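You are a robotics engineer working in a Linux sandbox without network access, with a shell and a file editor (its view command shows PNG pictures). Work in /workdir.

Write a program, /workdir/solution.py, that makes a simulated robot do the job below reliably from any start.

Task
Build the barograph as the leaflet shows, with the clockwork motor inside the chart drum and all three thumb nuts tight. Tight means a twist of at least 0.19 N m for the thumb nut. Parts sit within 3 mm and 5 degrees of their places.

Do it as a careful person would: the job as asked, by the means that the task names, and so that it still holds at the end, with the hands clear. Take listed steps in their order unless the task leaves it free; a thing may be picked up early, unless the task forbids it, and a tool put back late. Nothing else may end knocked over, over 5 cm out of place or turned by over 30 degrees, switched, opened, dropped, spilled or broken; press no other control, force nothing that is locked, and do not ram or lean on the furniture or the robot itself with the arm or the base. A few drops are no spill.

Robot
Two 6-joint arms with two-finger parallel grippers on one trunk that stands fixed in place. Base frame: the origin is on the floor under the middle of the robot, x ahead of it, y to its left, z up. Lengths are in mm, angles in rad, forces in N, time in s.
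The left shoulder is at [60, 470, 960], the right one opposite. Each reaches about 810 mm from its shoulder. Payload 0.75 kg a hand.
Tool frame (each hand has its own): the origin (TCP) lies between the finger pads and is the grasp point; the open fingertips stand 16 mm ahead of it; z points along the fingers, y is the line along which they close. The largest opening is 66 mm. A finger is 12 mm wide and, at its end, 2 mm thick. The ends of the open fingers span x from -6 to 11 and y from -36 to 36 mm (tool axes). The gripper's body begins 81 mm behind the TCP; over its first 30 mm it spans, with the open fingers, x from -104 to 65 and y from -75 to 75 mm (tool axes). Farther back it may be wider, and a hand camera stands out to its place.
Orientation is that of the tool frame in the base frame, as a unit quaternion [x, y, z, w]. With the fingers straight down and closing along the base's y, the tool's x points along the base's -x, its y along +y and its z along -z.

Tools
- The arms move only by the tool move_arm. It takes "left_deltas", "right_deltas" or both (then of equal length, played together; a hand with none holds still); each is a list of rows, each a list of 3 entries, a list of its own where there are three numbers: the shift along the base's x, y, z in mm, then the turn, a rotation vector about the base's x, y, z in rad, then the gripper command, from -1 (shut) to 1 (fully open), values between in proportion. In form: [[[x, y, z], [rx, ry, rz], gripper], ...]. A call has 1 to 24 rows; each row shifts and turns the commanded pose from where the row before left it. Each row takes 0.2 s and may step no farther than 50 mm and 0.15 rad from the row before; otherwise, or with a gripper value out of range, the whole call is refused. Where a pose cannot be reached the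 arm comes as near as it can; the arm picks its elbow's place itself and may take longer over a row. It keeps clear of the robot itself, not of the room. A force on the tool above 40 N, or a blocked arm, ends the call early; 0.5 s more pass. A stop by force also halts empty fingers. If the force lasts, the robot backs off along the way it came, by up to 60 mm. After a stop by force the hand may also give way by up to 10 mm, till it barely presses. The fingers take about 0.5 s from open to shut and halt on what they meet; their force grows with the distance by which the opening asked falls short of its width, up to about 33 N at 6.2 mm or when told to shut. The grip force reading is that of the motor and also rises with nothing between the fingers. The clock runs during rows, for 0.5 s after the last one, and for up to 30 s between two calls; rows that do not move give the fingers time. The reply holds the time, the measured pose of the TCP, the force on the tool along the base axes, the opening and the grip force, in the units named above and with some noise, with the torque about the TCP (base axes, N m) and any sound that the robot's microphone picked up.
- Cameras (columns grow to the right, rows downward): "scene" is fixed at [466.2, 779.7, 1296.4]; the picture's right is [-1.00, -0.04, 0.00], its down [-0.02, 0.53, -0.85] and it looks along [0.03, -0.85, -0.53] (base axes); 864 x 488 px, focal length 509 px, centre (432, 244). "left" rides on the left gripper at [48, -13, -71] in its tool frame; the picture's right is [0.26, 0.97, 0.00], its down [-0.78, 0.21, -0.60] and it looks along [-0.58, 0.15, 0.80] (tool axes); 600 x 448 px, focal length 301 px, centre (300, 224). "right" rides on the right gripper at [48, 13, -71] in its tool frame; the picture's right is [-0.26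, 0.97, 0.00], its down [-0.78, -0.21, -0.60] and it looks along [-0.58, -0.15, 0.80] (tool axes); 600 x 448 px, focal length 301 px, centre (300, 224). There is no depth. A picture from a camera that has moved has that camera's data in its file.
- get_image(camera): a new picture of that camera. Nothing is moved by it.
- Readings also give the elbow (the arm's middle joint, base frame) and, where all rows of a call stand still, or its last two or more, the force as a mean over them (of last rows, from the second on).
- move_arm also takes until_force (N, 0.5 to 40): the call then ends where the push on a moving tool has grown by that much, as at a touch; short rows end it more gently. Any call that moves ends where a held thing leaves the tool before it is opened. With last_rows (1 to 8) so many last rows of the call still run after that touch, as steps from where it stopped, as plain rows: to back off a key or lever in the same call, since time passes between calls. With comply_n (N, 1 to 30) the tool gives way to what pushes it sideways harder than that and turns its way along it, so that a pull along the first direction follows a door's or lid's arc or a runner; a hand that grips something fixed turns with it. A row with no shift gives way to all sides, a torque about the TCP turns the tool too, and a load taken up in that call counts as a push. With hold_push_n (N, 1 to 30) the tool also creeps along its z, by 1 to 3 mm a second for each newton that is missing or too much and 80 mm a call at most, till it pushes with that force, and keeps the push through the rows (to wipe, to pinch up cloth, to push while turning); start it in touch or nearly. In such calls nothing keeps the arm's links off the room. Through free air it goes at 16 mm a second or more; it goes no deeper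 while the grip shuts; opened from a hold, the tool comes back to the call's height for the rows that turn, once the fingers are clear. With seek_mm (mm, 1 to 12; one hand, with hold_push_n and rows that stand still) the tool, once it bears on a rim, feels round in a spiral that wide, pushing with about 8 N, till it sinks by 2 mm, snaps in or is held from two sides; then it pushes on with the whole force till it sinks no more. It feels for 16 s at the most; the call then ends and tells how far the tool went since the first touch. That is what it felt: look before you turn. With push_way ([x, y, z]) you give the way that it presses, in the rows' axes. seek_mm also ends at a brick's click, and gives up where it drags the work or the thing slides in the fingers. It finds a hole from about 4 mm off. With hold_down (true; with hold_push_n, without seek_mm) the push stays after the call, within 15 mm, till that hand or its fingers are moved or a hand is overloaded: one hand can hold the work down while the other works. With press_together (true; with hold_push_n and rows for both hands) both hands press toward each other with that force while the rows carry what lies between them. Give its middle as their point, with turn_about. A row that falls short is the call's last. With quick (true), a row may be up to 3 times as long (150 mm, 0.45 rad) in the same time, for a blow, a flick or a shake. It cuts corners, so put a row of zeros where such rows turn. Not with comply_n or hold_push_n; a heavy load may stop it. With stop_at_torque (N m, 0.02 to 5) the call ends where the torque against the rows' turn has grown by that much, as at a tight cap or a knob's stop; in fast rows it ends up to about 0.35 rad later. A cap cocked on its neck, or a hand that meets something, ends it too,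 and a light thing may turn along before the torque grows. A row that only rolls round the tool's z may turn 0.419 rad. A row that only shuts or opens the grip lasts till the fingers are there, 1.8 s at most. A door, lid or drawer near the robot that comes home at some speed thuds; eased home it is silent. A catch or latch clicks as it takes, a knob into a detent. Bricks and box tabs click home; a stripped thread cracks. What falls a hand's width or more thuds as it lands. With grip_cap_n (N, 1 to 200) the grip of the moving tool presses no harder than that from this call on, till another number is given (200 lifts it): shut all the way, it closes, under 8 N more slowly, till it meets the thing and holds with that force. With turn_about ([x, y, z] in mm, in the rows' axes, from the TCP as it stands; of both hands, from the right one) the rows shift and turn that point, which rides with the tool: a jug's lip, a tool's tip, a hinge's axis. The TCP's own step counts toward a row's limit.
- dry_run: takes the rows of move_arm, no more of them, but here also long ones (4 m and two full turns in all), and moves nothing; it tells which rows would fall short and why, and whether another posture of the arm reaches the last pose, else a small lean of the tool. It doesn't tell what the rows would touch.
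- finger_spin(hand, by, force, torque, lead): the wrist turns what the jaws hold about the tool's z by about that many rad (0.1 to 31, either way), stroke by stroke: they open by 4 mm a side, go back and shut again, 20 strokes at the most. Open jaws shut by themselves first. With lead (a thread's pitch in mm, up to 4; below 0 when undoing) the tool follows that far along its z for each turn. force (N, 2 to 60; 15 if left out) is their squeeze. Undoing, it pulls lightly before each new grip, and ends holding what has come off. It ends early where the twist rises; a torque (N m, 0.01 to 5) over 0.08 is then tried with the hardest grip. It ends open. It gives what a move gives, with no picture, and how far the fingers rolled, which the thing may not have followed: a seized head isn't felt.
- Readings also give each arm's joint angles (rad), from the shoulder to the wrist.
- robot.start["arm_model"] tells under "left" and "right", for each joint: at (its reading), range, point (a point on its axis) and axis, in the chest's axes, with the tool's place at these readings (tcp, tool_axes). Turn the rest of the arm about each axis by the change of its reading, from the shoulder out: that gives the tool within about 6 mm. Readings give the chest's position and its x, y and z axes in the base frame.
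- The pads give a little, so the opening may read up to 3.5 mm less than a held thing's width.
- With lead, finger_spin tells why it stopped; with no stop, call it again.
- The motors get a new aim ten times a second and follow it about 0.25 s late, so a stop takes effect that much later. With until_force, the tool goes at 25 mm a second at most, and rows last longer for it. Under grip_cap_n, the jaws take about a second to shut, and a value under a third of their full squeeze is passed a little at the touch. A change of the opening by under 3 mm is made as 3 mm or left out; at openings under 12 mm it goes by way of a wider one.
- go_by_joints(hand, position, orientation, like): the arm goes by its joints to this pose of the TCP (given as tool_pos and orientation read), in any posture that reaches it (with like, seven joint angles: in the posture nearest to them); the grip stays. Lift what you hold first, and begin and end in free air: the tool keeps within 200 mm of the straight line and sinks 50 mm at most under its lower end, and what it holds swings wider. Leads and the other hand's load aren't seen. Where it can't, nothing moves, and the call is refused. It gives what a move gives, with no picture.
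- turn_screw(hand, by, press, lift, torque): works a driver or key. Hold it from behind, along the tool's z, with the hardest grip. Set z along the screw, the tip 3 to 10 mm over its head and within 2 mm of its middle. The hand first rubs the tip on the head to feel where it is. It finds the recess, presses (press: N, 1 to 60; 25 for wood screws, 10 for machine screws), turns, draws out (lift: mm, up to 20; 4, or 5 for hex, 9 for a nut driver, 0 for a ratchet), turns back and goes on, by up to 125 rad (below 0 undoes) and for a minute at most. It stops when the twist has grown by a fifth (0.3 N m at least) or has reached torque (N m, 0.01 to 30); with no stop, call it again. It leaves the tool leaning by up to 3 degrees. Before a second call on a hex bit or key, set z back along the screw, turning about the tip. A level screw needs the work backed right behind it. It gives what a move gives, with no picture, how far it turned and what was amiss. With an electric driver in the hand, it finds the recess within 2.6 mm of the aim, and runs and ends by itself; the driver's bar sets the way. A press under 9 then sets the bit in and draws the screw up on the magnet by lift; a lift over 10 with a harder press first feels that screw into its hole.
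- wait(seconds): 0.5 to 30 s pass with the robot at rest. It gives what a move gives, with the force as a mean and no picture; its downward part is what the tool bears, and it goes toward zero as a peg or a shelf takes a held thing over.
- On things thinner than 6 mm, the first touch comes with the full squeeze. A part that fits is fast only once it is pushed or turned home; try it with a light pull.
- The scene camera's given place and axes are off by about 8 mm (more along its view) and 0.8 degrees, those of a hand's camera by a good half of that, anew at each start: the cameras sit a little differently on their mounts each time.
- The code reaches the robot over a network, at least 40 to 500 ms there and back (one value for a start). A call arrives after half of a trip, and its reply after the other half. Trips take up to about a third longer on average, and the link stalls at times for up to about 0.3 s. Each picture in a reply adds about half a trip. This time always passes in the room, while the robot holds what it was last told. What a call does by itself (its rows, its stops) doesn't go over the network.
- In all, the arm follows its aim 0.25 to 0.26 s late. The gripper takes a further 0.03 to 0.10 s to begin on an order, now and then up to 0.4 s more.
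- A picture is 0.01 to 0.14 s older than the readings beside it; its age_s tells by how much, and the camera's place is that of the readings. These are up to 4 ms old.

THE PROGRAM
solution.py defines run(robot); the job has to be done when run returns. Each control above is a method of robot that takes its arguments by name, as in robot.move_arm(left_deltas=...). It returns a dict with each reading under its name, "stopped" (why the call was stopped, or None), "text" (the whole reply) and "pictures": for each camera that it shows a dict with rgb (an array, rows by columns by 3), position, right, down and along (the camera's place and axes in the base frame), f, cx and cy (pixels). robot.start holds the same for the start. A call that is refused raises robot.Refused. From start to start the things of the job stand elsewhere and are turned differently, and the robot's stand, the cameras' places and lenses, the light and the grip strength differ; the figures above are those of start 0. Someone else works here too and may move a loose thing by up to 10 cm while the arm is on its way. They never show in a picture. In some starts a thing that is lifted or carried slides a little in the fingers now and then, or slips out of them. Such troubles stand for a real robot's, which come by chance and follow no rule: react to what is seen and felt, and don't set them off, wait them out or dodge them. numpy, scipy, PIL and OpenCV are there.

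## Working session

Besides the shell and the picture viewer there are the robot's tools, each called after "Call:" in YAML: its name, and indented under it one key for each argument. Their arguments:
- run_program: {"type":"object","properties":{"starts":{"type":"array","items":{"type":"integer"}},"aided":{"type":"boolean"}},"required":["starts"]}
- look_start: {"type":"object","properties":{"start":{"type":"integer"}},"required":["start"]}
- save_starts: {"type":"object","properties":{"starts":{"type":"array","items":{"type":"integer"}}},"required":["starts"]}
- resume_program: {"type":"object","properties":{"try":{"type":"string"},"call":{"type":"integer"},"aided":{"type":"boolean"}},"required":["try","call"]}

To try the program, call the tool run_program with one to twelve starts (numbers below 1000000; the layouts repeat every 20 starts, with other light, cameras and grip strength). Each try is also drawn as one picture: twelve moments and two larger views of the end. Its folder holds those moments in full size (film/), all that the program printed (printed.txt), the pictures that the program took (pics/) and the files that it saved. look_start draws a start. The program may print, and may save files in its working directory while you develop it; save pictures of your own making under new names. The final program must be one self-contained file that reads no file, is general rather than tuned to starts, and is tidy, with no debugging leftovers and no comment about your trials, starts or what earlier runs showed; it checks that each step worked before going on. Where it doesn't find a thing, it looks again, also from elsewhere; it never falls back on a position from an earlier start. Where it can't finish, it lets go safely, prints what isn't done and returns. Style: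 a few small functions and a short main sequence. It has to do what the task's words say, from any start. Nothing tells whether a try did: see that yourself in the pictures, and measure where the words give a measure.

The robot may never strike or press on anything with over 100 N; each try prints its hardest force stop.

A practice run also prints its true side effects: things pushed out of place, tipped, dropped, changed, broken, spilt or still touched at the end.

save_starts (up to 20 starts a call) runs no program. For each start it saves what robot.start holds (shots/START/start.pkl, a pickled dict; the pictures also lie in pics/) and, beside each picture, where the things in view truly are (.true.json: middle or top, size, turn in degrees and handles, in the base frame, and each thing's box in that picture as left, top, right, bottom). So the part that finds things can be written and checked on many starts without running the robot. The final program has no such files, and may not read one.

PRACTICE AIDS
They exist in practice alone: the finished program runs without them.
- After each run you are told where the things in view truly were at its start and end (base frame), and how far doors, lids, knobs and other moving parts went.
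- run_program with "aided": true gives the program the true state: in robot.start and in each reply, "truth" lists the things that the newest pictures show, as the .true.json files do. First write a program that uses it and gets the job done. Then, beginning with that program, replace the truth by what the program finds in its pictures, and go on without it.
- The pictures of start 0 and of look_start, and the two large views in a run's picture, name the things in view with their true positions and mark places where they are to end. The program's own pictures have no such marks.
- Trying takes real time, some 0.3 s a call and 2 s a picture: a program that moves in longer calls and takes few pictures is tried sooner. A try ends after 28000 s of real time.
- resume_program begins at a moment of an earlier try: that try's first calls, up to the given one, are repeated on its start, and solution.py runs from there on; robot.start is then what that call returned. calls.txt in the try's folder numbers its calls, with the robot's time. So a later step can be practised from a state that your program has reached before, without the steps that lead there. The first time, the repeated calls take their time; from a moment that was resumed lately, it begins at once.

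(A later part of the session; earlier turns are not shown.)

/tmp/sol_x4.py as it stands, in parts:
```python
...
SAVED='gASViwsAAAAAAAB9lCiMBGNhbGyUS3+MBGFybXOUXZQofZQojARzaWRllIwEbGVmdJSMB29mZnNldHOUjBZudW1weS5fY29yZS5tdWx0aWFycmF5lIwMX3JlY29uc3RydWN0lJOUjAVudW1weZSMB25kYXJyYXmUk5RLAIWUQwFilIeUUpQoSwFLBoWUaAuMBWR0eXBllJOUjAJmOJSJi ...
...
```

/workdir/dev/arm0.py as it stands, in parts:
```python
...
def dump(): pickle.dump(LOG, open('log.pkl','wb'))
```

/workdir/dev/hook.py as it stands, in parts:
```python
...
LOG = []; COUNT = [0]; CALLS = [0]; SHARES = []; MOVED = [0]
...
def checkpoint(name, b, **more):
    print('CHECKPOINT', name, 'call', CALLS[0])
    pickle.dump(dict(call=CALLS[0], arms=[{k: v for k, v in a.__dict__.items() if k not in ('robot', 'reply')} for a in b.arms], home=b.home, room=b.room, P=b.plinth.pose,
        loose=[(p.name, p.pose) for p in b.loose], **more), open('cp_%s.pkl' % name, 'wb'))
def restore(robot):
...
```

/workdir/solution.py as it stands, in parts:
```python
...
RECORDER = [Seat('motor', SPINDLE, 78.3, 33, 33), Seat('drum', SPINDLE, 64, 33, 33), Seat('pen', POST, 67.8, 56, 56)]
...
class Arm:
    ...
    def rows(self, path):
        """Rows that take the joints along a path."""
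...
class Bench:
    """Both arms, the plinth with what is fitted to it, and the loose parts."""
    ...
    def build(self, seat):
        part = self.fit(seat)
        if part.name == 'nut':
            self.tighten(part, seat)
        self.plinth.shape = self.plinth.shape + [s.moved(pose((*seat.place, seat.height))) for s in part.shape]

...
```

```bash
cd /workdir; cat src/g_work.py src/z_run.py
```

```text
# ---------------------------------------------------------------- the work

SURVEY = [(-150, 200, 30, 5), (-20, 335, 0, 10), (60, 335, 35, 15), (60, 335, -30, 15), (130, 335, 0, 25),
          (0, 100, 50, 20)]     # ahead of and beside the plinth, heading, lean
SPARE = (-40, 20)               # a free spot on the plinth's plate
SWING = 45 * DEG
TIGHT = 0.19


class Bench:
    """Both arms, the plinth with what is fitted to it, and the loose parts."""

    def __init__(self, robot):
        self.arms = [Arm(robot, side) for side in SHOULDER]
        self.plinth, self.loose = Part('plinth', PLINTH), kit()
        self.home = self.room = None

    def use(self, arm):
        for other in self.arms:
            if other is not arm:
                other.park()
        return arm

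    def nearer_arm(self, point):
        return self.use(min(self.arms, key=lambda arm: norm(point - SHOULDER[arm.side])))

    def on_plinth(self, place, height):
        return self.plinth.pose @ pose((*place, height))

    def obstacles(self, but=None):
        return surface([t for t in [self.plinth] + self.loose if t is not but and t.pose is not None])

    # ------------------------------------------------------------ looking

    def see_plinth(self, view, shift=2., turn=0.008):
        self.plinth.pose = pose(np.r_[self.plinth.pose[:2, 3], TABLE], yaw(self.plinth.pose) * Z)
        return locate(view, self.plinth, doubt(shift, shift, 1.5, .005, .005, turn))

    def find_plinth(self):
        for heading, lean, distance, roll in VIEWPOINTS:
            middle = self.plinth.pose[:3, 3] + 50 * Z
            if self.see_plinth(self.nearer_arm(middle).look_at(middle, heading, lean, distance, roll), 20, 0.05):
                return
        raise Trouble('the plinth is not found')

    def survey(self, aside=0):
        """Looks over the table with both hands, and finds the loose parts and the table's edge."""
        views = []
        for arm in self.arms:
            for ahead, beside, heading, lean in SURVEY:
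                target = self.home[:3, 3] + (ahead, -MIRROR[arm.side] * (beside + aside), 10)
                views.append(self.use(arm).look_at(target, heading + aside / 4, lean, 380))
                views[-1].cover(self.plinth.shape[2:], inv(views[-1].camera) @ self.plinth.pose, 2)
        cells = self.home[:3, 3] + [(x, y, 0) for x in np.arange(-4, 5) * CELL for y in np.arange(-12, 13) * CELL]
        on_plate = (abs(carry(inv(self.plinth.pose), cells)[:, :2]) < (70, 150)).all(1)
        find_parts(views, self.loose, [cell + z * Z for cell, up in zip(cells, on_plate) for z in ((PLATE,) if up else (4, 14))])
        if self.room is None:
            self.room = room_in_front(views, self.home)

    def measure(self, arm, part):
        """Finds the held part and the plinth in one picture. Returns the part's pose on the plinth."""
        view = arm.look()
        part.pose = view.tool @ arm.held
        if arm.width < part.width - 6 or not locate(view, part, doubt(1.5, 1.5, 1.5, .025, .025, .025 * part.long)):
            raise Trouble(f'the {part.name} is not seen in the hand')
        arm.held = inv(view.tool) @ part.pose
        view.cover(part.shape, inv(view.camera) @ part.pose, 3)
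        if not self.see_plinth(view):
            raise Trouble('the plinth is not where it was')
        return inv(self.plinth.pose) @ part.pose

    def confirm(self, arm, part, place, height):
        """Looks, from several sides if need be, whether the part sits at this place of the plinth."""
        seat = pose((*place, height))
        hiding = [Solid(carry(inv(seat), s.corners), show='') for s in self.plinth.shape]
        for heading, lean in ((45, 15), (10, 20), (80, 25)):
            view = arm.look_at((self.plinth.pose @ seat)[:3, 3] + part.height / 2 * Z, heading, lean, 230)
            if self.see_plinth(view):
                guess = inv(view.camera) @ self.plinth.pose @ seat
                found, _, share = view.fit(part.shape + hiding, guess, doubt(.7, .7, 1.5, .01, .01, .02 * part.long), True)
                off = to_six(inv(guess) @ found)
                if share > FOUND and norm(off[:3]) < 2.5 and norm(off[3:]) < 4 * DEG:
                    return
        raise Trouble(f'the {part.name} is not seen in its place')

    # ------------------------------------------------------------ moving the plinth

    def slide(self, by):
        """Slides the plinth along the table, holding it by the spindle and the pen's post."""
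        for arm, place, height, width in zip(self.arms, (SPINDLE, POST), (50, 44), (8, 16.5)):
            point, obstacles = self.on_plinth(place, height)[:3, 3], self.obstacles()
            headings = MIRROR[arm.side] * np.array([80, 85, 90]) * DEG
            costs = grip_costs(arm.side, point, [60 * Z, by, by + 60 * Z], 40,
                               obstacles[norm((obstacles - point)[:, :2], axis=1) > 12], headings)
            lean, heading = np.unravel_index(costs.argmin(), costs.shape)
            arm.opening = 40
            arm.travel(grip_pose(point + 55 * Z, headings[heading], LEANS[lean]))
            self.see_plinth(arm.look())
            for up in (25, 8, 0):
                arm.shift(self.on_plinth(place, height + up)[:3, 3] - carry(arm.tool, [PAD])[0], 6)
            arm.grip(width)
        steps = np.r_[np.arange(1, 21), 20, 20][:, None] / 20 * by
        drive({arm: arm.rows(backward(arm.side, pose(steps) @ arm.tool)) for arm in self.arms})
        self.plinth.pose = pose(by) @ self.plinth.pose
        for arm in self.arms:
            arm.let_go(40)
        for arm in self.arms:
            arm.shift(55 * Z, 10)
            arm.park()

    def move_plinth(self, goal):
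        for _ in range(4):
            by = (goal - self.plinth.pose[:3, 3]) * [1, 1, 0]
            if norm(by) < 15:
                return
            try:
                self.slide(by)
            except Trouble as trouble:
                self.recover(trouble)
            self.find_plinth()
        raise Trouble('the plinth does not slide')

    # ------------------------------------------------------------ fitting one part

    def choose(self, seat):
        """The part for a seat, and the arm and the grip, that are least awkward."""
        parts = [part for part in self.loose if part.name == seat.part and part.pose is not None]
        best = min((plan(arm, part, seat, self.plinth.pose, self.obstacles(part)) for part in parts for arm in self.arms),
                   key=lambda choice: choice.cost, default=None)
        if best is None or best.cost > 60:
            raise Trouble(f'no {seat.part} is found within reach')
        return best

    def pick(self, arm, part, heading, lean):
        def goal(up):
            return grip_point(part, part.pose, lean) + up * Z

        top, first_yaw = part.height - part.grip, yaw(part.pose)
        arm.opening = OPEN
        arm.travel(grip_pose(goal(top + 35), heading, lean))
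        for up, sigma in ((top + 18, 4), (8, 2)):
            if not locate(arm.look(), part, doubt(sigma, sigma, sigma / 2, .005, .005, .01 * sigma * part.long)):
                raise Trouble(f'the {part.name} is not where it was')
            part.pose, arm.opening = upright(part.pose), min(OPEN, part.width + 20)
            turn = to_six(grip_pose(0, heading + yaw(part.pose) - first_yaw, lean) @ inv(arm.tool))[5] * part.long
            arm.shift(goal(up) - carry(arm.tool, [PAD])[0], 6, turn * Z, goal(up))
        for up in (3, 0):
            arm.shift(goal(up) - carry(arm.tool, [PAD])[0])
        held = inv(arm.tool) @ part.pose
        arm.grip(part.width)
        arm.held = pose(-held[1, 3] * Y) @ held
        arm.shift(12 * Z)
        arm.shift(24 * Z, 5)

    def steer(self, arm, part, now, point, angle, pace):
        """Moves the held part from its pose `now` on the plinth to stand upright at a point of the plinth."""
        tilt = np.cross(now[:3, 2], Z)
        turn = tilt * (norm(tilt) > 1.2 * DEG) + (angle - yaw(now)) * part.long * Z
        axes = self.plinth.pose[:3, :3]
        arm.shift(axes @ (point - now[:3, 3]), pace, axes @ turn, part.pose[:3, 3])
        return self.measure(arm, part)

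    def enter(self, arm, part, seat, heading, lean):
        """Brings the held part over its seat and starts it on. Returns its pose on the plinth."""
        mouth = np.r_[seat.place, seat.entry + 2]
        outward = (self.on_plinth(seat.place, 0)[:3, 3] - SHOULDER[arm.side]) * [1, 1, 0]
        slant = Z + (0.15 * outward + 0.25 * np.cross(Z, outward)) / norm(outward)    # so that no joint turns back
        swing = 0.25 * DEG * (part.name == 'pen')                                     # so that the nib clears the drum
        tool = grip_pose(0, heading + 36 * swing, lean)
        tool[:3, 3] = carry(self.plinth.pose, [mouth + 36 * slant])[0] - tool[:3, :3] @ arm.held[:3, 3]
        arm.travel(tool)
        now = self.measure(arm, part)
        for nudge in (0, -1, 1, 0, -1.8, 1.8):
            aim = mouth + nudge * np.array([np.cos(heading), np.sin(heading), 0])
            for up in (24, 15, 8, 3.5, 0):
                if up < now[2, 3] - mouth[2] or up < 20:
                    now = self.steer(arm, part, now, aim + up * slant, up * swing, 2.5)
            for _ in range(3):
                if norm((now[:3, 3] - aim)[:2]) > 0.8:
                    now = self.steer(arm, part, now, aim, 0, 2)
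            arm.shift((seat.entry - 8 - now[2, 3]) * Z, 1.5)
            now = self.measure(arm, part)
            if now[2, 3] < seat.entry - 3.5 and norm(now[:2, 3] - seat.place) < 2.5:
                return now
            arm.shift(20 * Z, 4)
            now = self.measure(arm, part)
        raise Trouble(f'the {part.name} does not go on')

    def lower(self, arm, part, seat, now):
        """Takes a part that is started on down to its seat, lets go and draws back."""
        for extra in (1.5, 4):
            if now[2, 3] > seat.release + 1.5:
                arm.shift((seat.release - extra - now[2, 3]) * Z, 4)
                now = self.measure(arm, part)
        arm.let_go(part.width + 10)
        arm.shift((seat.entry + 30 - seat.release) * Z, 12)

    def fit(self, seat):
        """Fetches a part, puts it in its seat and sees that it is there."""
        for attempt in range(6):
            try:
                _, arm, part, lean, pick_heading, seat_heading = self.choose(seat)
                self.pick(self.use(arm), part, pick_heading, lean)
                self.lower(arm, part, seat, self.enter(arm, part, seat, seat_heading, lean))
                self.confirm(arm, part, seat.place, seat.release if part.name == 'nut' else seat.height)
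                self.loose.remove(part)
                return part
            except Trouble as trouble:
                self.recover(trouble)
                self.find_plinth()
                self.survey((0, 50, -50)[attempt % 3])
        raise Trouble(f'the {seat.part} could not be fitted')

    def build(self, seat):
        part = self.fit(seat)
        if part.name == 'nut':
            self.tighten(part, seat)
        self.plinth.shape = self.plinth.shape + [s.moved(pose((*seat.place, seat.height))) for s in part.shape]

    def recover(self, trouble):
        """Sets down whatever a hand still holds, and takes both hands away."""
        print('trouble:', trouble)
        for arm in self.arms:
            if arm.held is not None and arm.width > 8:
                spot = pose(self.on_plinth(SPARE, PLATE)[:3, 3], yaw(arm.tool @ arm.held) * Z)
                arm.travel(pose(15 * Z) @ spot @ inv(arm.held))
                arm.shift((spot - arm.tool @ arm.held)[:3, 3] - Z)
            if arm.tool[2, 3] < CLEAR + 15 or arm.opening < 5:
                arm.let_go(max(arm.opening, arm.width + 12))
                arm.shift(40 * Z, 8)
            arm.park()

    # ------------------------------------------------------------ tightening a nut

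    def tighten(self, nut, seat):
        for _ in range(3):
            try:
                nut.pose = self.on_plinth(seat.place, seat.height + 3)
                Wrench(self.nearer_arm(nut.pose[:3, 3]), nut, seat.height).work()
                return self.confirm(self.nearer_arm(nut.pose[:3, 3]), nut, seat.place, seat.height)
            except Trouble as trouble:
                self.recover(trouble)
                self.find_plinth()
        raise Trouble('a thumb nut is not tight')


class Wrench:
    """A hand that turns a nut stroke by stroke about the nut's own axis, leaning as much as its reach needs."""

    def __init__(self, arm, nut, seat_height):
        self.arm, self.nut, self.angle, self.bias = arm, nut, 0, np.zeros(3)
        self.outward = np.arctan2(*(nut.pose[:3, 3] - SHOULDER[arm.side])[1::-1])
        stretch = norm(wrist(arm.side, grip_pose(nut.pose[:3, 3] + 20 * Z, self.outward + SWING, LEANS)), axis=1)
        self.lean = LEANS[np.argmax(stretch < REACH + 3)]
        self.height = TABLE + seat_height + tip_depth(self.lean) + 3

    def tool(self, angle, up=0):
        return grip_pose(np.r_[self.nut.pose[:2, 3], self.height + up] + self.bias, self.outward + angle, self.lean)

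    def error(self):
        return carry(self.arm.tool, [PAD])[0] - np.r_[self.nut.pose[:2, 3], self.height]

    def see_nut(self):
        if not locate(self.arm.look(), self.nut, doubt(1.5, 1.5, 1.5, .003, .003, 0)):
            raise Trouble('the nut is not seen between the fingers')
        self.nut.pose = upright(self.nut.pose)

    def turn_to(self, angle):
        """Swings the hand round the nut. Returns the clockwise twist as read."""
        angles, self.angle = np.linspace(self.angle, angle, int(abs(angle - self.angle) / 0.13) + 2)[1:], angle
        self.arm.follow([self.tool(a) for a in angles], rest=0)
        return -self.arm.reply[self.arm.side + '_moment'][2]

    def approach(self):
        self.arm.opening = self.nut.width + 10
        self.arm.travel(self.tool(0, 26))
        for up in (14, 6, 1):
            self.see_nut()
            self.arm.shift(up * Z - self.error(), 4)
        self.bias = (forward(self.arm.side, self.arm.want) - self.arm.tool)[:3, 3]

    def stroke(self, start, stops, look):
        """Grips at one angle, turns through the others and lets go. Returns the twists read on the way."""
        self.turn_to(start)
        if look:
            self.see_nut()
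        self.bias -= 0.35 * self.error()
        self.arm.grip(self.nut.width)
        twists = []
        for angle in stops:
            if max(twists, default=0) < 2.4 * TIGHT:
                twists.append(self.turn_to(angle))
        if max(twists) > TIGHT:
            self.arm.let_go(self.nut.width + 10)
        else:
            self.arm.set_opening(self.nut.width + 10)
        return twists

    def work(self):
        self.approach()
        running = [0.08]
        for count in range(45):
            twists = self.stroke(SWING, (0.2 - SWING, -SWING), count % 3 == 0)
            if max(twists) < np.median(running) + 0.11:
                running += twists
            elif sorted(self.stroke(0.5, np.arange(0.38, -0.5, -0.07), True) + [0])[-2] > np.median(running) + TIGHT:
                return self.arm.shift(30 * Z, 8)
        raise Trouble('the nut does not get tight')


def assemble(bench, seats):
    """The leaflet's steps. The rods lie at the arms' limit, so the plinth is drawn nearer while they are built on."""
    for arm in bench.arms:
        arm.relax()
        arm.park()
    bench.home = bench.plinth.pose = calibrate(bench.arms)
    bench.survey()
    bench.move_plinth(bench.home[:3, 3] - min(100, bench.room - 8) * X)
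    while seats:
        if seats[0] is RECORDER[0]:
            bench.move_plinth(bench.home[:3, 3])
        bench.build(seats[0])
        seats.pop(0)
    for arm in bench.arms:
        arm.park()


def run(robot):
    bench, seats = Bench(robot), MOVEMENT + RECORDER
    try:
        assemble(bench, seats)
        print('The barograph is built.')
    except (Trouble, robot.Refused) as trouble:
        print('Not done:', ', '.join(seat.part for seat in seats))
        bench.recover(trouble)
```

```bash
cd /workdir; cat dev/hook.py dev/mk.sh dev/o.sh dev/x7.py dev/lib.py dev/tune.py dev/t10.py; ls runs; ls runs/023_start0
```

```text
# ---- development hooks
import sys, pickle, time, re
SEEN = set()
np.set_printoptions(precision=2, suppress=True, linewidth=200)
LOG = []; COUNT = [0]; CALLS = [0]; SHARES = []; MOVED = [0]
def draw(v, shape, T, txt=''):
    im = v.rgb[..., ::-1].copy(); im[v.free == 0] = im[v.free == 0] * .8 + [30, 0, 0]
    e = outline(shape, inv(T)[:3, 3]); at, n, w = v.project(e, T); off, cl, fr = v.nearest_edges(at, n, e[:, 7], 2)
    for i, p in enumerate(at):
        if np.abs(p).max() < 2000: cv2.circle(im, tuple(np.rint(p * 8).astype(int).tolist()), 5, (255, 255, 0) if not fr[i] else (0, 255, 0) if abs(off[i]) < .8 and cl[i] > .3 else (0, 0, 255), -1, cv2.LINE_AA, 3)
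    im = im[::-1, ::-1].copy(); cv2.putText(im, txt, (4, 14), 0, .5, (0, 255, 255)); return im
_fit = View.fit
def _fit2(self, shape, frame, spread, *a, **k):
    out = _fit(self, shape, frame, spread, *a, **k); COUNT[0] += 1
    who = sys._getframe(1).f_code.co_name; SHARES.append(round(float(out[2]), 2)); MOVED[0] = to_six(inv(frame) @ out[0]) * [1, 1, 1, 57, 57, 57]
    print('   fit %03d pic %d %s n=%d share %.2f moved' % (COUNT[0], self.number, who, len(shape), out[2]), to_six(inv(frame) @ out[0]) * [1, 1, 1, 57, 57, 57], 'sd', np.sqrt(np.diag(out[1])) * [1, 1, 1, 57, 57, 57])
    if who != 'add' and (len(a) and a[0] or out[2] < .35): cv2.imwrite('fit%04d.jpg' % COUNT[0], draw(self, shape, out[0], '%d pic %d %s %.2f' % (COUNT[0], self.number, who, out[2])), [1, 80])
    return out
View.fit = _fit2
_look = Arm.look
def _look2(self, *a, **k):
    v = _look(self, *a, **k); v.number = len(LOG)
    LOG.append(dict(kind='pic', side=self.side, png=cv2.imencode('.png', v.rgb)[1], camera=v.camera, tool=v.tool, mount=self.mount, width=self.width, read=v.read, truth=self.robot.truth, call=CALLS[0]))
    return v
Arm.look = _look2
class Spy:
    def __init__(s, robot): s.r, s.start, s.Refused, s.truth = robot, robot.start, robot.Refused, robot.start.get('truth')
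    def __getattr__(s, name):
        def call(**kw):
            rep = getattr(s.r, name)(**kw); CALLS[0] += 1
            if name == 'get_image': s.truth = rep.get('truth')
            if rep.get('stopped'): print('   STOPPED', CALLS[0], rep['stopped'])
            new = set()
            for l in rep.get('text', '').split('\n'):
                key = re.sub(r'[-+0-9.,\[\] ]+', ' ', l)
                if any(w in l.lower() for w in ('sound', 'thud', 'click', 'crack', 'hear', 'short', 'reach')) or (name != 'get_image' and SEEN and key not in SEEN and 'mean force' not in l and 'joints allow' not in l): print('   TEXT', CALLS[0], l[:400])
                new.add(key)
            if name == 'move_arm': SEEN.update(new)
            return rep
        return call
def truth(robot, name):
    t = robot.truth; t = t['things'] if isinstance(t, dict) else t
    return [(x['centre'], x['yaw'], x['tilt']) for x in t or [] if name in x['name']]
def state(a): return '%s call %d t %.0f at %s F %s M %s w %.1f f %.1f' % (a.side, CALLS[0], a.reply['t'], a.tool[:3, 3], np.array(a.reply[a.side + '_wrist_force']), np.array(a.reply[a.side + '_moment']), a.width, a.reply[a.side + '_finger_force'])
def checkpoint(name, b, **more):
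    print('CHECKPOINT', name, 'call', CALLS[0])
    pickle.dump(dict(call=CALLS[0], arms=[{k: v for k, v in a.__dict__.items() if k not in ('robot', 'reply')} for a in b.arms], home=b.home, room=b.room, P=b.plinth.pose,
        loose=[(p.name, p.pose) for p in b.loose], **more), open('cp_%s.pkl' % name, 'wb'))
def restore(robot):
    import base64
    cp = pickle.loads(base64.b64decode(SAVED)); b = Bench(robot); CALLS[0] = cp['call']; b.home, b.room, b.plinth.pose = cp['home'], cp['room'], cp['P']
    for a, d in zip(b.arms, cp['arms']): a.__dict__.update(d); a.note(robot.start)
    b.loose = []
    for n, p in cp['loose']: q = next(k for k in kit() if k.name == n); q.pose = p; b.loose.append(q)
    seats = MOVEMENT + RECORDER
    for s in seats[:cp['done']]: b.plinth.shape = b.plinth.shape + [x.moved(pose((*s.place, s.height))) for x in next(k for k in kit() if k.name == s.part).shape]
    return b, seats[cp['done']:]
def wrap(cls, name, after=None, before=None):
    f = getattr(cls, name)
    def g(self, *a, **k):
        if before: before(self, *a)
        out = f(self, *a, **k)
        if after: after(self, out, *a)
        return out
    setattr(cls, name, g)
DONE = lambda b: 15 - len(b.loose)
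def _survey(b, out, *a):
    print('survey room', b.room, 'call', CALLS[0])
    for p in b.loose:
        t = [np.array(x['centre']) for e in LOG[-12:] for x in e['truth'] or [] if NAMES[p.name] in x['name']]
        print('  ', p.name, None if p.pose is None else (p.pose[:3, 3].round(1), round(yaw(p.pose) / DEG, 1), t and min((p.pose[:2, 3] - c[:2] for c in t), key=norm).round(0)))
    checkpoint('survey%d' % CALLS[0], b, done=DONE(b))
wrap(Bench, 'survey', _survey)
wrap(Bench, 'choose', lambda b, o, s: print('==', s.part, s.place, o.arm.side, 'cost %.1f lean %.0f h %.0f %.0f' % (o.cost, o.lean / DEG, o.pick_heading / DEG, o.seat_heading / DEG), 'call', CALLS[0]))
wrap(Bench, 'pick', lambda b, o, a, p, *r: print(' picked', state(a), 'held', a.held[:3, 3], 'from', p.pose[:3, 3]))
SEAT = [None]
wrap(Bench, 'enter', before=lambda b, a, p, s, *r: SEAT.__setitem__(0, s))
def _measure(b, now, a, p):
    LOG[-1].update(part=p.name, part_pose=p.pose, plinth=b.plinth.pose, done=DONE(b))
    print('  m', len(LOG) - 1, now[:3, 3] - (*SEAT[0].place, SEAT[0].entry), 'tilt', now[:2, 2] / DEG, 'yaw %.1f' % (yaw(now) / DEG) if p.long else '', 'held', a.held[:3, 3], 'q', SHARES[-4:])
wrap(Bench, 'measure', _measure)
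wrap(Bench, 'confirm', lambda b, o, a, p, pl, h: print(' confirmed', SHARES[-3:], MOVED[0], tr(a.robot, NAMES[p.name], pl)))
wrap(Bench, 'build', lambda b, o, s: checkpoint('%02d' % DONE(b), b, done=DONE(b)))
wrap(Bench, 'move_plinth', lambda b, o, g: (print('plinth', b.plinth.pose[:3, 3], yaw(b.plinth.pose) / DEG, 'goal', g, truth(b.arms[0].robot, 'plinth')), checkpoint('moved%02d' % DONE(b), b, done=DONE(b))))
wrap(Wrench, 'stroke', lambda w, o, *a: print('  stroke', np.array(o), 'err', w.error(), 'bias', w.bias, 'nut z %.1f' % (w.nut.pose[2, 3] - TABLE), 'lean %.0f' % (w.lean / DEG), [(c[2] - 747, y) for c, y, t in truth(w.arm.robot, 'nut') if norm(c[:2] - w.nut.pose[:2, 3]) < 25]))
wrap(Calibration, 'look_round', lambda c, o, a, f: print('cal', a.side, o, to_six(c.plinth(c.x))[[0, 1, 5]], np.array([norm(m) for m in c.misfits(c.x)]).round(1)))
def run(robot):
    sys.stdout = open('out.txt', 'w', buffering=1); t0 = time.time(); c0 = time.process_time()
    try: main(Spy(robot))
    except Exception:
        import traceback; traceback.print_exc(file=sys.stdout)
    finally:
        print('real %.0f s cpu %.0f s calls %d pics %d' % (time.time() - t0, time.process_time() - c0, CALLS[0], len(LOG)))
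        pickle.dump(LOG, open('log.pkl', 'wb')); sys.stdout.close(); sys.stdout = sys.__stdout__
NAMES = dict(drum='drum', motor='motor', capsule='capsule', beam='beam', pillar='pillar', pen='pen arm', bottle='bottle', nut='nut')
def tr(robot, name, place):
    pl = truth(robot, 'plinth')
    if not pl: return truth(robot, name)
    F = inv(pose((*pl[0][0][:2], 740), (pl[0][1] + 90) * DEG * Z))
    o = [(carry(F, [c])[0] - (*place, 0), y, t) for c, y, t in truth(robot, name)]
    return ' '.join('%s yaw %s tilt %s;' % (c.round(1), y, t) for c, y, t in o if norm(c[:2]) < 110), pl[0][:2]
#!/bin/bash
# usage: mk.sh experiment.py [checkpoint.pkl]
cd /workdir; cat src/[a-y]_*.py dev/hook.py $1 > solution.py
if [ -n "$2" ]; then echo "SAVED='$(base64 -w0 $2)'" >> solution.py; fi
python3 -m py_compile solution.py && wc -l solution.py
#!/bin/bash
d=${1:-$(ls -d /workdir/runs/* | tail -1)}; grep -v '^   fit' $d/out.txt | sed 's/np.float64//g; s/  */ /g' | cut -c1-${W:-200}
def main(robot):
    b = Bench(robot)
    for arm in b.arms: arm.relax(); arm.park()
    b.home = b.plinth.pose = calibrate(b.arms)
    b.survey()
    b.move_plinth(b.home[:3, 3] - min(100, b.room - 8) * X)
    for s in MOVEMENT[:2]: b.build(s)
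import sys,pickle,time,glob
for f in sorted(glob.glob('/workdir/src/[a-y]_*.py')): exec(compile(open(f).read(),f,'exec'))
np.set_printoptions(precision=2,suppress=True,linewidth=200)
def pics(run): return [e for e in pickle.load(open('/workdir/runs/'+run+'/log.pkl','rb')) if e['kind']=='pic']
def cam_of(pic):
    T=np.eye(4); T[:3,:3]=Rotation.from_matrix(np.array([pic['right'],pic['down'],pic['along']]).T).as_matrix(); T[:3,3]=pic['position']; return T
def mont(ims,cols,out='/tmp/m.png'):
    ims=list(ims); h=max(i.shape[0] for i in ims); w=max(i.shape[1] for i in ims)
    ims=[np.pad(i,((0,h-i.shape[0]),(0,w-i.shape[1]),(0,0))) for i in ims]
    while len(ims)%cols: ims.append(ims[0]*0)
    cv2.imwrite(out,np.vstack([np.hstack(ims[i:i+cols]) for i in range(0,len(ims),cols)]))
def draw(v,shape,T,s=1,im=None,crop=None,txt='',flip=True):
    if im is None:
        im=v.rgb[...,::-1].copy(); im[v.free==0]=im[v.free==0]*.7+[40,0,0]
        im=cv2.resize(im,None,fx=s,fy=s,interpolation=cv2.INTER_CUBIC)
    e=outline(shape,inv(T)[:3,3]); at,n,w=v.project(e,T); off,cl,fr=v.nearest_edges(at,n,e[:,7],2)
    for i,p in enumerate(at):
        if np.abs(p).max()<2000: cv2.circle(im,tuple(np.rint(((p+.5)*s-.5)*8).astype(int).tolist()),7,(255,255,0) if not fr[i] else (0,255,0) if abs(off[i])<.8 and cl[i]>.3 else (0,0,255),-1,cv2.LINE_AA,3)
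    if crop:
        c=((at.min(0)+at.max(0))/2*s).clip(0,[600*s,448*s]).astype(int); im=np.pad(im,((crop,crop),(crop,crop),(0,0)))[c[1]:c[1]+2*crop,c[0]:c[0]+2*crop]
    if flip: im=im[::-1,::-1].copy()
    if txt: cv2.putText(im,txt,(4,14),0,.5,(0,255,255))
    return im
MOUNT={'left':pose((48.4,-12.3,-70.9),(-.543,-.419,1.263)),'right':pose((48.2,12.3,-70.7),(-.4476,-.583,1.7585))}
def views(run):
    o=[]
    for e in pickle.load(open('/workdir/runs/'+run+'/log.pkl','rb')):
        if e['kind']!='pic': continue
        o.append(e)
    return o
def view(e,hide=True):
    v=View(dict(rgb=cv2.imdecode(e['png'],1),f=301.,cx=300.,cy=224.)); v.__dict__.update({k:e[k] for k in('camera','tool','read')})
    if hide: v.cover(fingers(e['width'],True),inv(e['mount']),3)
    return v
from lib import *
def build(spec,tag=False):
    o=[]
    for i,(name,k,x,y,hx,hy,z0,z1,kw) in enumerate(spec):
        kw=dict(kw)
        if kw.pop('lying',0): s=Solid([(x+hx*np.cos(a),y+b*hy,(z0+z1)/2+(z1-z0)/2*np.sin(a)) for a in np.arange(24)*np.pi/12 for b in(-1,1)],**kw)
        else: s=rod(hx,z0,z1,(x,y),hy,**kw) if k!='b' else block(hx,hy,z0,z1,(x,y),**kw)
        if tag: s.edges[:,10]+=i/1000
        o.append(s)
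    return o
def tune(spec,views,reaches=(4,3,3,2,2),prior=1.,free_pose=None,show=True):
    """views: list of [View,T]; returns new spec. free_pose: 6 sigmas, each view's pose is free by that much"""
    spec=[list(s) for s in spec]; n=len(spec)
    for reach in reaches:
        S=build(spec,True); A=np.array([s[2:8] for s in spec],float); kind=np.array([s[1] for s in spec]); D=[]
        for v,T in views:
            e=outline(S,inv(T)[:3,3]); at,nr,w=v.project(e,T); off,cl,fr=v.nearest_edges(at,nr,e[:,7],reach)
            i=np.rint(e[:,7]%1*1000).astype(int); a=A[i]; P=e[:,:3]
            g=np.stack([((v.pixels(carry(T,P+.01*d))-at)*nr).sum(1)/.01 for d in np.eye(3)],1)
            t=((P[:,2]-a[:,4])/(a[:,5]-a[:,4])).clip(0,1); rel=P[:,:2]-a[:,:2]; rad=(g[:,:2]*rel).sum(1)/norm(rel,axis=1); k=kind[i]
            Jl=np.c_[g[:,0],g[:,1],np.where(k=='b',g[:,0]*rel[:,0]/a[:,2],np.where(k=='c',rad*(1-t),rad)),np.where(k=='b',g[:,1]*rel[:,1]/a[:,3],np.where(k=='c',rad*t,0)),g[:,2]*(1-t),g[:,2]*t]
            J=np.zeros((len(e),6*n)); J[np.arange(len(e))[:,None],6*i[:,None]+np.arange(6)]=Jl
            Jp=np.c_[g,np.cross(P,g)]*(0 if free_pose is None else np.array(free_pose))
            D.append([J,Jp,off,w*cl*fr,i,w*fr,np.zeros(6)])
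        x=np.zeros(6*n)
        for _ in range(6):
            H=np.eye(6*n)*prior; b=0*x; keep=[]
            for d in D:
                J,Jp,off,w,i,_,y=d; W=w/(1+((off-J@x-Jp@y)/(.4*reach))**2)**2
                Hp=inv(Jp.T@(Jp*W[:,None])+np.eye(6)); C=J.T@(Jp*W[:,None]); bp=Jp.T@(W*off)
                H+=J.T@(J*W[:,None])-C@Hp@C.T; b+=J.T@(W*off)-C@Hp@bp; keep.append((Hp,C,bp,W))
            x=np.linalg.solve(H,b)
            for d,(Hp,C,bp,W) in zip(D,keep): d[6]=Hp@(bp-C.T@x)
        if free_pose is not None:
            for d,vw in zip(D,views): vw[1]=vw[1]@from_six(d[6]*free_pose)
        A+=x.reshape(n,6)
        for s,a in zip(spec,A):
            if s[1]=='r': a[3]=a[2]
            if a[5]<a[4]+.05: a[4]=a[5]-.05
            s[2:8]=a.tolist()
    sd=np.sqrt(np.diag(inv(H))).reshape(n,6)
    if show:
        for j,s in enumerate(spec):
            q=sum(k[3][d[4]==j].sum() for d,k in zip(D,keep)); tot=sum(d[5][d[4]==j].sum() for d in D)
            print('%-8s'%s[0],' '.join('%7.2f%s'%(a,'?' if e>.3 else ' ') for a,e in zip(s[2:8],sd[j])),'q %.2f of %d'%(q/(tot+1e-9),tot))
    return spec
from tune import *
K={p.name:p for p in kit()}
SPEC=dict(
capsule=[['disc','r',0,0,26,26,.5,10.5,{}],['bore','r',0,0,3.5,3.5,11.8,11.85,dict(show='top',tint=DARK)]],
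nut=[['wheel','r',0,0,13,13,4.3,13.7,{}],['bore','r',0,0,3.35,3.35,13.9,13.95,dict(show='top')]],
bottle=[['body','r',0,0,12,12,.7,28,{}],['neck','c',0,0,12,7.2,28,34,dict(show='side')],['cap','r',0,0,7.4,7.4,35,45,dict(show='side foot')],['top','c',0,0,7.4,6.4,45,46,dict(show='top')]])
def held(run,i,name,at):
    e=pics(run)[i]; v=view(e); W=pose(carry(v.tool,[at])[0]-K[name].grip*Z)
    T,C,q=v.fit(build(SPEC[name]),inv(v.camera)@W,doubt(2,2,2,.01,.01,.001),True); return [v,T]
def standing(run,i,name,p):
    e=pics(run)[i]; v=view(e)
    T,C,q=v.fit(build(SPEC[name]),inv(v.camera)@pose(p),doubt(2,2,1,.003,.003,.001),True); return [v,T]
if __name__=='__main__':
  ims=[]
  D=dict(bottle=[held('015_start1',i,'bottle',PAD) for i in(3,5,8)]+[held('011_start1',i,'bottle',PAD) for i in(3,6)]+[standing('015_start1',i,'bottle',(447,-384,748)) for i in(1,2)],
   nut=[standing('022_start1',i,'nut',(522.5,-25.6,z)) for i,z in((0,844),(5,842.5),(12,841),(24,838.5))]+[standing('019_start1',i,'nut',(521.5,-24,z)) for i,z in((2,843),(6,840))],
   capsule=[held('015_start1',i,'capsule',PAD+(0,0,1)) for i in(12,14,17,21,25,30,39,48)])
  for k,V in D.items():
    for v,T in V: print(k,(inv(v.tool)@v.camera@T)[:3,3],(v.camera@T)[:3,3],(v.camera@T)[:2,2]/DEG)
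    S=build(tune(SPEC[k],V,(4,3,2,2),prior=.5,free_pose=[1,1,.5,.005,.005,.001]))
    for v,T in V[:1]+V[-2:]:
        at=v.project(outline(S,inv(T)[:3,3]),T)[0]; ims.append(draw(v,S,T,s=min(6,460/np.ptp(at,axis=0).max()),crop=250,txt=k))
  mont(ims,3)
002_start1
003_start0
004_start0
005_start0
005_start12
005_start3
006_start0
007_start2
008_start0
009_start0
009_start1
009_start7
009_start9
010_start1
011_start1
012_start1
012_start7
012_start9
013_start1
014_start1
015_start1
016_start1
017_start1
018_start1
019_start1
020_start1
021_start1
022_start1
023_start0
023_start9
calls.txt
cp_01.pkl
cp_02.pkl
cp_moved00.pkl
cp_survey85.pkl
film
film.png
fit0022.jpg
fit0024.jpg
fit0026.jpg
fit0028.jpg
fit0030.jpg
fit0032.jpg
fit0034.jpg
fit0036.jpg
fit0038.jpg
fit0040.jpg
fit0042.jpg
fit0044.jpg
fit0046.jpg
fit0048.jpg
fit0050.jpg
fit0052.jpg
fit0054.jpg
fit0056.jpg
fit0058.jpg
fit0060.jpg
fit0062.jpg
fit0064.jpg
fit0065.jpg
fit0067.jpg
fit0069.jpg
fit0071.jpg
fit0073.jpg
fit0075.jpg
fit0077.jpg
fit0079.jpg
fit0081.jpg
fit0083.jpg
fit0085.jpg
fit0087.jpg
fit0089.jpg
fit0091.jpg
fit0093.jpg
fit0095.jpg
fit0097.jpg
fit0099.jpg
fit0101.jpg
fit0103.jpg
fit0105.jpg
fit0107.jpg
fit0109.jpg
fit0111.jpg
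fit0113.jpg
fit0115.jpg
fit0116.jpg
log.pkl
out.txt
pics
printed.txt
solution.py
```

```bash
cd /workdir; W=220 dev/o.sh runs/023_start0; W=220 dev/o.sh runs/023_start9 | tail -60
```

```text
cal left 7 [584.21 -61.59 -0.02] [0.5 1.9 0.5 1.5 0.5 1.7 1.8 0.7 1.8 0.9]
cal right 7 [592.54 -52.33 -0.01] [0.6 1.9 0.8 2. 0.5 2.2 3.4 1. 2.4 2.2 0.7 1.9 0.7 2. 0.5 2. 2.3 1. 1.3 2.6]
survey room 153 call 85
 drum (array([657.4, 324.2, 748.8]), (0.0), array([ 0., -3.]))
 motor (array([658.5, 214.7, 748.9]), (0.0), array([ 1., -2.]))
 beam (array([ 525.4, -380.7, 755.6]), (-3.7), array([-4., -2.]))
 bottle (array([ 456.4, -446.7, 747.1]), (0.0), array([-4., -2.]))
 pillar (array([ 666. , -384.7, 749. ]), (0.0), array([-3., -3.]))
 pillar (array([ 670.6, -324.4, 747.4]), (0.0), array([-1., -2.]))
 nut (array([ 461. , -371.2, 747.7]), (0.0), array([-3., -1.]))
 nut (array([ 464.6, -311.2, 747.7]), (0.0), array([-3., -1.]))
 nut (array([477.3, 356.1, 749.2]), (0.0), array([ 0., -2.]))
 capsule (array([478.1, 282.8, 748.4]), (0.0), array([ 1., -2.]))
 capsule (array([552. , 283.3, 749.6]), (0.0), array([-0., -3.]))
 capsule (array([551.8, 353.6, 748.8]), (0.0), array([-0., -2.]))
 capsule (array([480. , 213.3, 746. ]), (0.0), array([ 2., -2.]))
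 capsule (array([553. , 213.7, 748.5]), (0.0), array([-0., -2.]))
 pen (array([ 583.5, -484. , 756.9]), (-4.4), array([-12., -86.]))
CHECKPOINT survey85 call 85
plinth [496.86 -50.09 739.57] -0.2570711496699415 goal [492.54 -52.33 740. ] [([496.0, -50.0, 812.0], -90.0, 0)]
CHECKPOINT moved00 call 115
== bottle (45, -128) right cost 4.1 lean 12 h 35 100 call 115
 picked right call 126 t 276 at [ 453.56 -445.57 813.92] F [-1.8 -0.9 -7.2] M [ 0.04 -0.24 -0.04] w 22.4 f 32.8 held [ 8.96 0. 32.45] from [ 455.13 -446.29 749.37]
 m 31 [ 0.5 11.59 37.19] tilt [-0.38 0.5 ] held [ 8.52 -0.21 32.54] q [0.72, 0.72, 0.57, 0.57]
 m 32 [-0.08 6.11 25.23] tilt [-0.46 0.52] held [ 8.54 -0.22 32.48] q [0.66, 0.66, 0.56, 0.57]
 m 33 [-0.48 5.21 17.71] tilt [-0.52 0.47] held [ 8.54 -0.2 32.46] q [0.68, 0.68, 0.54, 0.54]
 m 34 [-2.51 1.9 5.72] tilt [0.21 0.64] held [ 8.53 -0.16 32.46] q [0.67, 0.67, 0.54, 0.54]
 m 35 [1.95 1.29 9.14] tilt [-0.12 0.28] held [ 8.55 -0.17 32.4 ] q [0.69, 0.69, 0.57, 0.49]
 m 36 [ 0.33 -0.1 -0. ] tilt [-0.3 0.22] held [ 8.52 -0.18 32.44] q [0.63, 0.62, 0.54, 0.44]
 m 37 [ 0.08 -1.28 -5.27] tilt [-0.09 0.56] held [ 8.59 -0.2 32.49] q [0.63, 0.63, 0.52, 0.53]
 m 38 [ 0.91 -1.02 -8.33] tilt [-0.47 0.25] held [ 8.44 -0.34 32.5 ] q [0.58, 0.58, 0.54, 0.54]
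 confirmed [0.56, 0.56, 0.55] [ 0.05 -0.11 0.21 0.01 0.09 -0. ] ('[ 1. 1. 53.] yaw -28.0 tilt 0;', ([496.0, -50.0, 812.0], -90.0))
CHECKPOINT 01 call 152
== capsule (20, -25) left cost 10.3 lean 48 h -85 -75 call 152
 picked left call 164 t 365 at [552.36 358.84 803.53] F [11. 0.3 -5.9] M [ 0.05 -0.14 0.18] w 50.5 f 33.0 held [10.66 0. 16.03] from [552.98 353.73 749.87]
 m 42 [ 8.72 3.28 34.84] tilt [0. 0.48] held [10.51 0.14 15.76] q [0.62, 0.62, 0.62, 0.61]
 m 43 [ 7.19 0.58 23.02] tilt [ 0.17 -0.01] held [10.54 0.12 15.76] q [0.59, 0.59, 0.62, 0.62]
 m 44 [ 3.32 0.31 18.74] tilt [0.51 0.41] held [10.54 0.01 15.57] q [0.56, 0.56, 0.63, 0.63]
 m 45 [ 2.73 -0.3 9.83] tilt [0.14 0.21] held [10.67 0.16 15.7 ] q [0.61, 0.61, 0.63, 0.61]
 m 46 [1.08 0.07 6.55] tilt [-0.12 0.03] held [10.63 0.13 15.68] q [0.67, 0.68, 0.63, 0.63]
 m 47 [1.08 0.32 3.38] tilt [-0.08 0.08] held [10.67 0.11 15.58] q [0.66, 0.66, 0.62, 0.62]
 m 48 [-0.35 0.73 -0.05] tilt [ 0.01 -0.03] held [10.62 0.13 15.71] q [0.66, 0.66, 0.58, 0.58]
 m 49 [-0.7 -0.84 2.48] tilt [ 0.39 -0.04] held [10.61 0.1 15.69] q [0.63, 0.63, 0.59, 0.59]
 m 50 [-0.77 -0.77 1.78] tilt [ 0.5 -0.14] held [10.57 0.15 15.79] q [0.67, 0.67, 0.6, 0.6]
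 m 51 [-0.34 0.37 -7.17] tilt [0.1 0.38] held [10.6 0.16 15.73] q [0.66, 0.66, 0.56, 0.56]
 m 52 [ 0.08 0.14 -32.32] tilt [-0.07 0.68] held [10.58 0.17 15.77] q [0.57, 0.57, 0.53, 0.53]
 confirmed [0.64, 0.64, 0.68] [-0.25 0.44 0.49 -0.3 -0.14 -0. ] ('[ 0. 1. 44.] yaw -80.0 tilt 0;', ([496.0, -50.0, 812.0], -90.0))
CHECKPOINT 02 call 196
real 642 s cpu 274 s calls 196 pics 54
cal left 7 [550.04 -44.2 0.01] [0.4 2.9 0.4 2.3 0.6 2.3 2.3 0.6 2.4 2. ]
cal right 7 [540.94 -52.67 -0.01] [0.4 2.9 0.4 2.2 0.6 2.3 2.3 0.6 2.4 2. 0.7 1.9 0.8 1.6 0.7 2.5 1.2 1.2 2.2 1.4]
survey room 151 call 85
 drum (array([637.3, 324.6, 747.1]), (0.0), array([ 2., -3.]))
 motor (array([638.5, 214.2, 750.2]), (0.0), array([-1., -4.]))
 beam (array([ 463.7, -367.2, 755.7]), (-4.0), array([-3., -1.]))
 bottle (array([ 393.7, -433. , 747.1]), (0.0), array([-4., -1.]))
 pillar (array([ 603.7, -372.2, 748.4]), (0.0), array([-3., -3.]))
 pillar (array([ 608. , -312.2, 749. ]), (0.0), array([-2., -3.]))
 nut (array([455.5, 351.8, 749. ]), (0.0), array([ 1., -2.]))
 nut (array([ 399.5, -358.2, 746.3]), (0.0), array([-2., -1.]))
 nut (array([ 402.9, -298.3, 749.5]), (0.0), array([-3., -1.]))
 capsule (array([458.3, 278.6, 748.9]), (0.0), array([ 2., -2.]))
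 capsule (array([459.9, 208.8, 749. ]), (0.0), array([ 1., -2.]))
 capsule (array([530.4, 350.8, 748.6]), (0.0), array([ 1., -3.]))
 capsule (array([534.6, 211.5, 748.5]), (0.0), array([ 1., -3.]))
 capsule (array([532.1, 280.8, 749.1]), (0.0), array([ 1., -3.]))
 pen (array([ 522.3, -470.9, 755.8]), (-5.0), array([-11., -86.]))
CHECKPOINT survey85 call 85
plinth [446.21 -53.08 739.15] -1.246477124874663 goal [440.94 -52.67 740. ] [([447.0, -51.0, 812.0], -91.0, 0)]
CHECKPOINT moved00 call 115
== bottle (45, -128) right cost 4.7 lean 15 h -50 80 call 115
 picked right call 126 t 267 at [ 395.12 -434.16 815.6 ] F [-0.1 -0.5 -6.8] M [ 0.09 -0.24 0.07] w 22.6 f 29.3 held [11.04 0. 31.87] from [ 393.57 -432.42 749.42]
 m 31 [-1.11 9.47 36.34] tilt [-1.32 0.2 ] held [11.2 -0.34 32.22] q [0.67, 0.67, 0.52, 0.52]
 m 32 [-0.71 6.47 25.08] tilt [0.1 0.03] held [11.26 -0.42 32.18] q [0.67, 0.67, 0.51, 0.52]
 m 33 [ 0.28 5.22 17.65] tilt [0.1 0.09] held [11.24 -0.33 32.21] q [0.69, 0.69, 0.47, 0.47]
 m 34 [ 0.08 2.61 10.12] tilt [0.05 0.1 ] held [11.29 -0.29 32.18] q [0.71, 0.71, 0.46, 0.46]
 m 35 [-1.52 1.62 5.58] tilt [0.08 0.11] held [11.3 -0.3 32.16] q [0.68, 0.68, 0.44, 0.44]
 m 36 [-0.14 0.18 2.68] tilt [0.06 0.09] held [11.28 -0.27 32.18] q [0.67, 0.67, 0.44, 0.44]
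 m 37 [ 0.31 -0.72 -7.55] tilt [-0.3 -0.07] held [11.04 -0.59 32.27] q [0.59, 0.59, 0.41, 0.41]
 m 38 [ 0.59 -0.52 -7.97] tilt [-0.55 -0.24] held [10.93 -0.6 32.27] q [0.58, 0.58, 0.4, 0.41]
 m 39 [ 0.67 -0.76 -7.97] tilt [-0.56 -0.29] held [10.99 -0.6 32.21] q [0.57, 0.57, 0.39, 0.4]
 confirmed [0.53, 0.53, 0.54] [ 0.15 -0.03 0.33 0.04 0.18 -0. ] ('[ 1.2 -0.2 53. ] yaw 37.0 tilt 0;', ([447.0, -51.0, 812.0], -91.0))
CHECKPOINT 01 call 155
== capsule (20, -25) left cost 8.6 lean 40 h -75 -75 call 155
 picked left call 167 t 361 at [528.2 354.53 800.21] F [ 5.4 -1.2 -5.8] M [ 0.1 -0.14 0.18] w 49.5 f 29.0 held [ 9.46 0. 17.24] from [531.53 351.34 748.46]
 m 43 [ 9.6 2.93 32.95] tilt [ 0.46 -0.14] held [ 9.97 -0.14 17.08] q [0.63, 0.64, 0.57, 0.58]
 m 44 [ 7.86 0.25 27.09] tilt [ 0.58 -0.33] held [ 9.97 -0.15 17.09] q [0.62, 0.62, 0.54, 0.53]
 m 45 [ 4.9 0.69 17.24] tilt [ 0.59 -0.31] held [ 9.92 -0.08 17.26] q [0.58, 0.58, 0.55, 0.52]
 m 46 [ 2.57 -0.31 12.4 ] tilt [ 0.42 -0.13] held [ 9.94 -0.11 17.18] q [0.61, 0.6, 0.54, 0.44]
 m 47 [ 0.17 -0.09 4.63] tilt [ 0.6 -0.03] held [ 9.95 -0.09 17.17] q [0.59, 0.59, 0.53, 0.53]
 m 48 [-0.07 0.91 0.76] tilt [ 0.59 -0.22] held [ 9.96 -0.1 17.13] q [0.6, 0.6, 0.44, 0.51]
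 m 49 [ 0.44 -0.43 4.03] tilt [ 0.76 -0.37] held [ 9.95 -0.12 17.12] q [0.59, 0.59, 0.48, 0.52]
 m 50 [ 0.41 -1.92 -0.52] tilt [ 0.63 -1.47] held [10.1 -0.09 16.79] q [0.58, 0.58, 0.5, 0.54]
 m 51 [ 0.33 -2.67 14.39] tilt [ 0.56 -1.69] held [10.08 -0.09 16.86] q [0.56, 0.56, 0.55, 0.55]
 m 52 [ 2.9 2.91 13.01] tilt [ 0.51 -0.58] held [10.07 -0.12 16.81] q [0.6, 0.6, 0.56, 0.55]
 m 53 [ 2. 0.15 10.4 ] tilt [ 0.36 -0.34] held [10.11 -0.1 16.77] q [0.59, 0.59, 0.55, 0.55]
 m 54 [0.56 1.4 4.26] tilt [ 0.44 -0.52] held [10.13 -0.07 16.77] q [0.59, 0.59, 0.49, 0.53]
 m 55 [0.76 1.44 3.1 ] tilt [ 0.29 -0.39] held [10.12 -0.07 16.78] q [0.57, 0.57, 0.49, 0.53]
 m 56 [0.2 1.25 1.53] tilt [ 0.34 -0.41] held [10.12 -0.08 16.76] q [0.59, 0.59, 0.52, 0.32]
 m 57 [-0.2 0.51 -6.03] tilt [ 0.23 -0.22] held [10.15 -0.05 16.73] q [0.61, 0.61, 0.51, 0.51]
 m 58 [ -0.42 0.49 -31.35] tilt [0.24 0.02] held [10.2 -0.09 16.7 ] q [0.58, 0.58, 0.44, 0.44]
 confirmed [0.53, 0.53, 0.62] [-0.41 0.44 0.78 -0.2 -0.06 -0. ] ('[ 0.4 0.4 44. ] yaw -89.0 tilt 0;', ([447.0, -51.0, 812.0], -91.0))
CHECKPOINT 02 call 209
real 694 s cpu 300 s calls 209 pics 60
```

View /workdir/runs/023_start0/film.png

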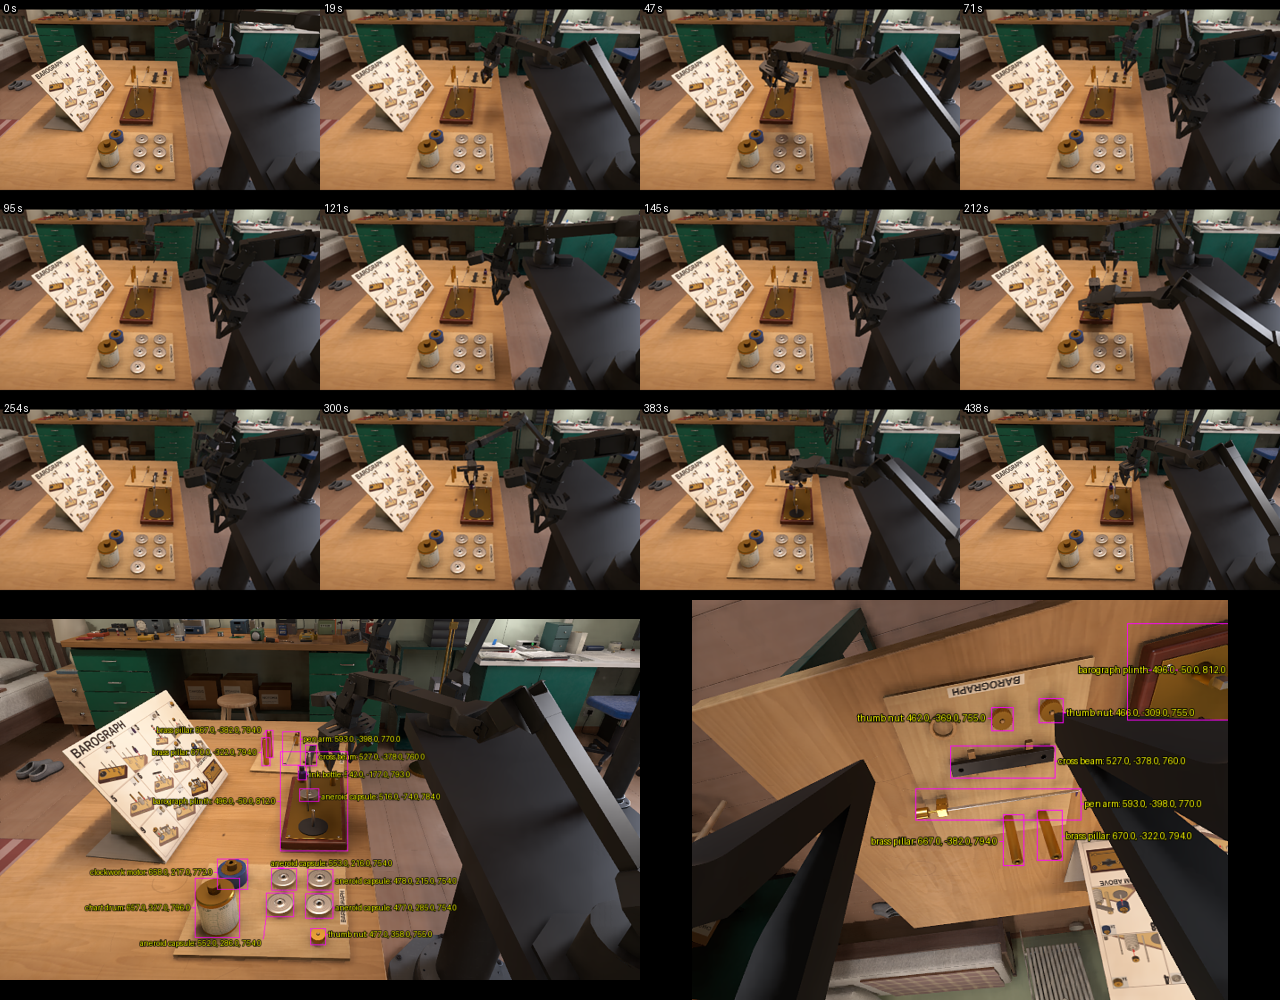

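```bash
cd /workdir; python3 - <<'E'
s=open('dev/hook.py').read()
s=s.replace("cp = pickle.loads(base64.b64decode(SAVED)); b = Bench(robot);","b = Bench(robot); cp = min((pickle.loads(base64.b64decode(x)) for x in SAVED), key=lambda c: sum(norm(a.read - d['read']) for a, d in zip(b.arms, c['arms']))); b.cp = cp;")
s=s.replace("def run(robot):","""_drive = drive
def drive(rows):
    try: _drive(rows)
    finally:
        f = sys._getframe(1); names = []
        while f and len(names) < 5: names.append(f.f_code.co_name); f = f.f_back
        for a in rows: JOINTS.append(dict(side=a.side, call=CALLS[0], who=names, aim=a.aim + a.offsets, want=a.want, joints=a.joints, rising=a.rising, rows=len(rows[a]), held=a.held is not None, F=a.reply[a.side + '_wrist_force'], M=a.reply[a.side + '_moment'], w=a.width, real=time.time(), cpu=time.process_time(), t=a.reply['t']))
JOINTS = []
def stop_at_trouble():
    def rec(self, trouble): raise RuntimeError(trouble)
    Bench.recover = rec
def run(robot):""")
s=s.replace("pickle.dump(LOG, open('log.pkl', 'wb'));","pickle.dump(LOG, open('log.pkl', 'wb')); pickle.dump(JOINTS, open('joints.pkl', 'wb'));")
open('dev/hook.py','w').write(s)
E
cat > dev/mk.sh <<'E'
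#!/bin/bash
# usage: mk.sh experiment.py [checkpoint.pkl ...]
cd /workdir; cat src/[a-y]_*.py dev/hook.py $1 > solution.py; shift
echo "SAVED=[]" >> solution.py
for f in "$@"; do echo "SAVED.append('$(base64 -w0 $f)')" >> solution.py; done
python3 -m py_compile solution.py && wc -l solution.py
E
cat > dev/x8.py <<'E'
def main(robot):
    stop_at_trouble()
    b, seats = restore(robot)
    for s in (seats[:-3] if b.cp['done'] else RECORDER): b.build(s)
E
dev/mk.sh dev/x8.py runs/023_start0/cp_02.pkl runs/023_start9/cp_survey85.pkl
```

```text
1136 solution.py
```

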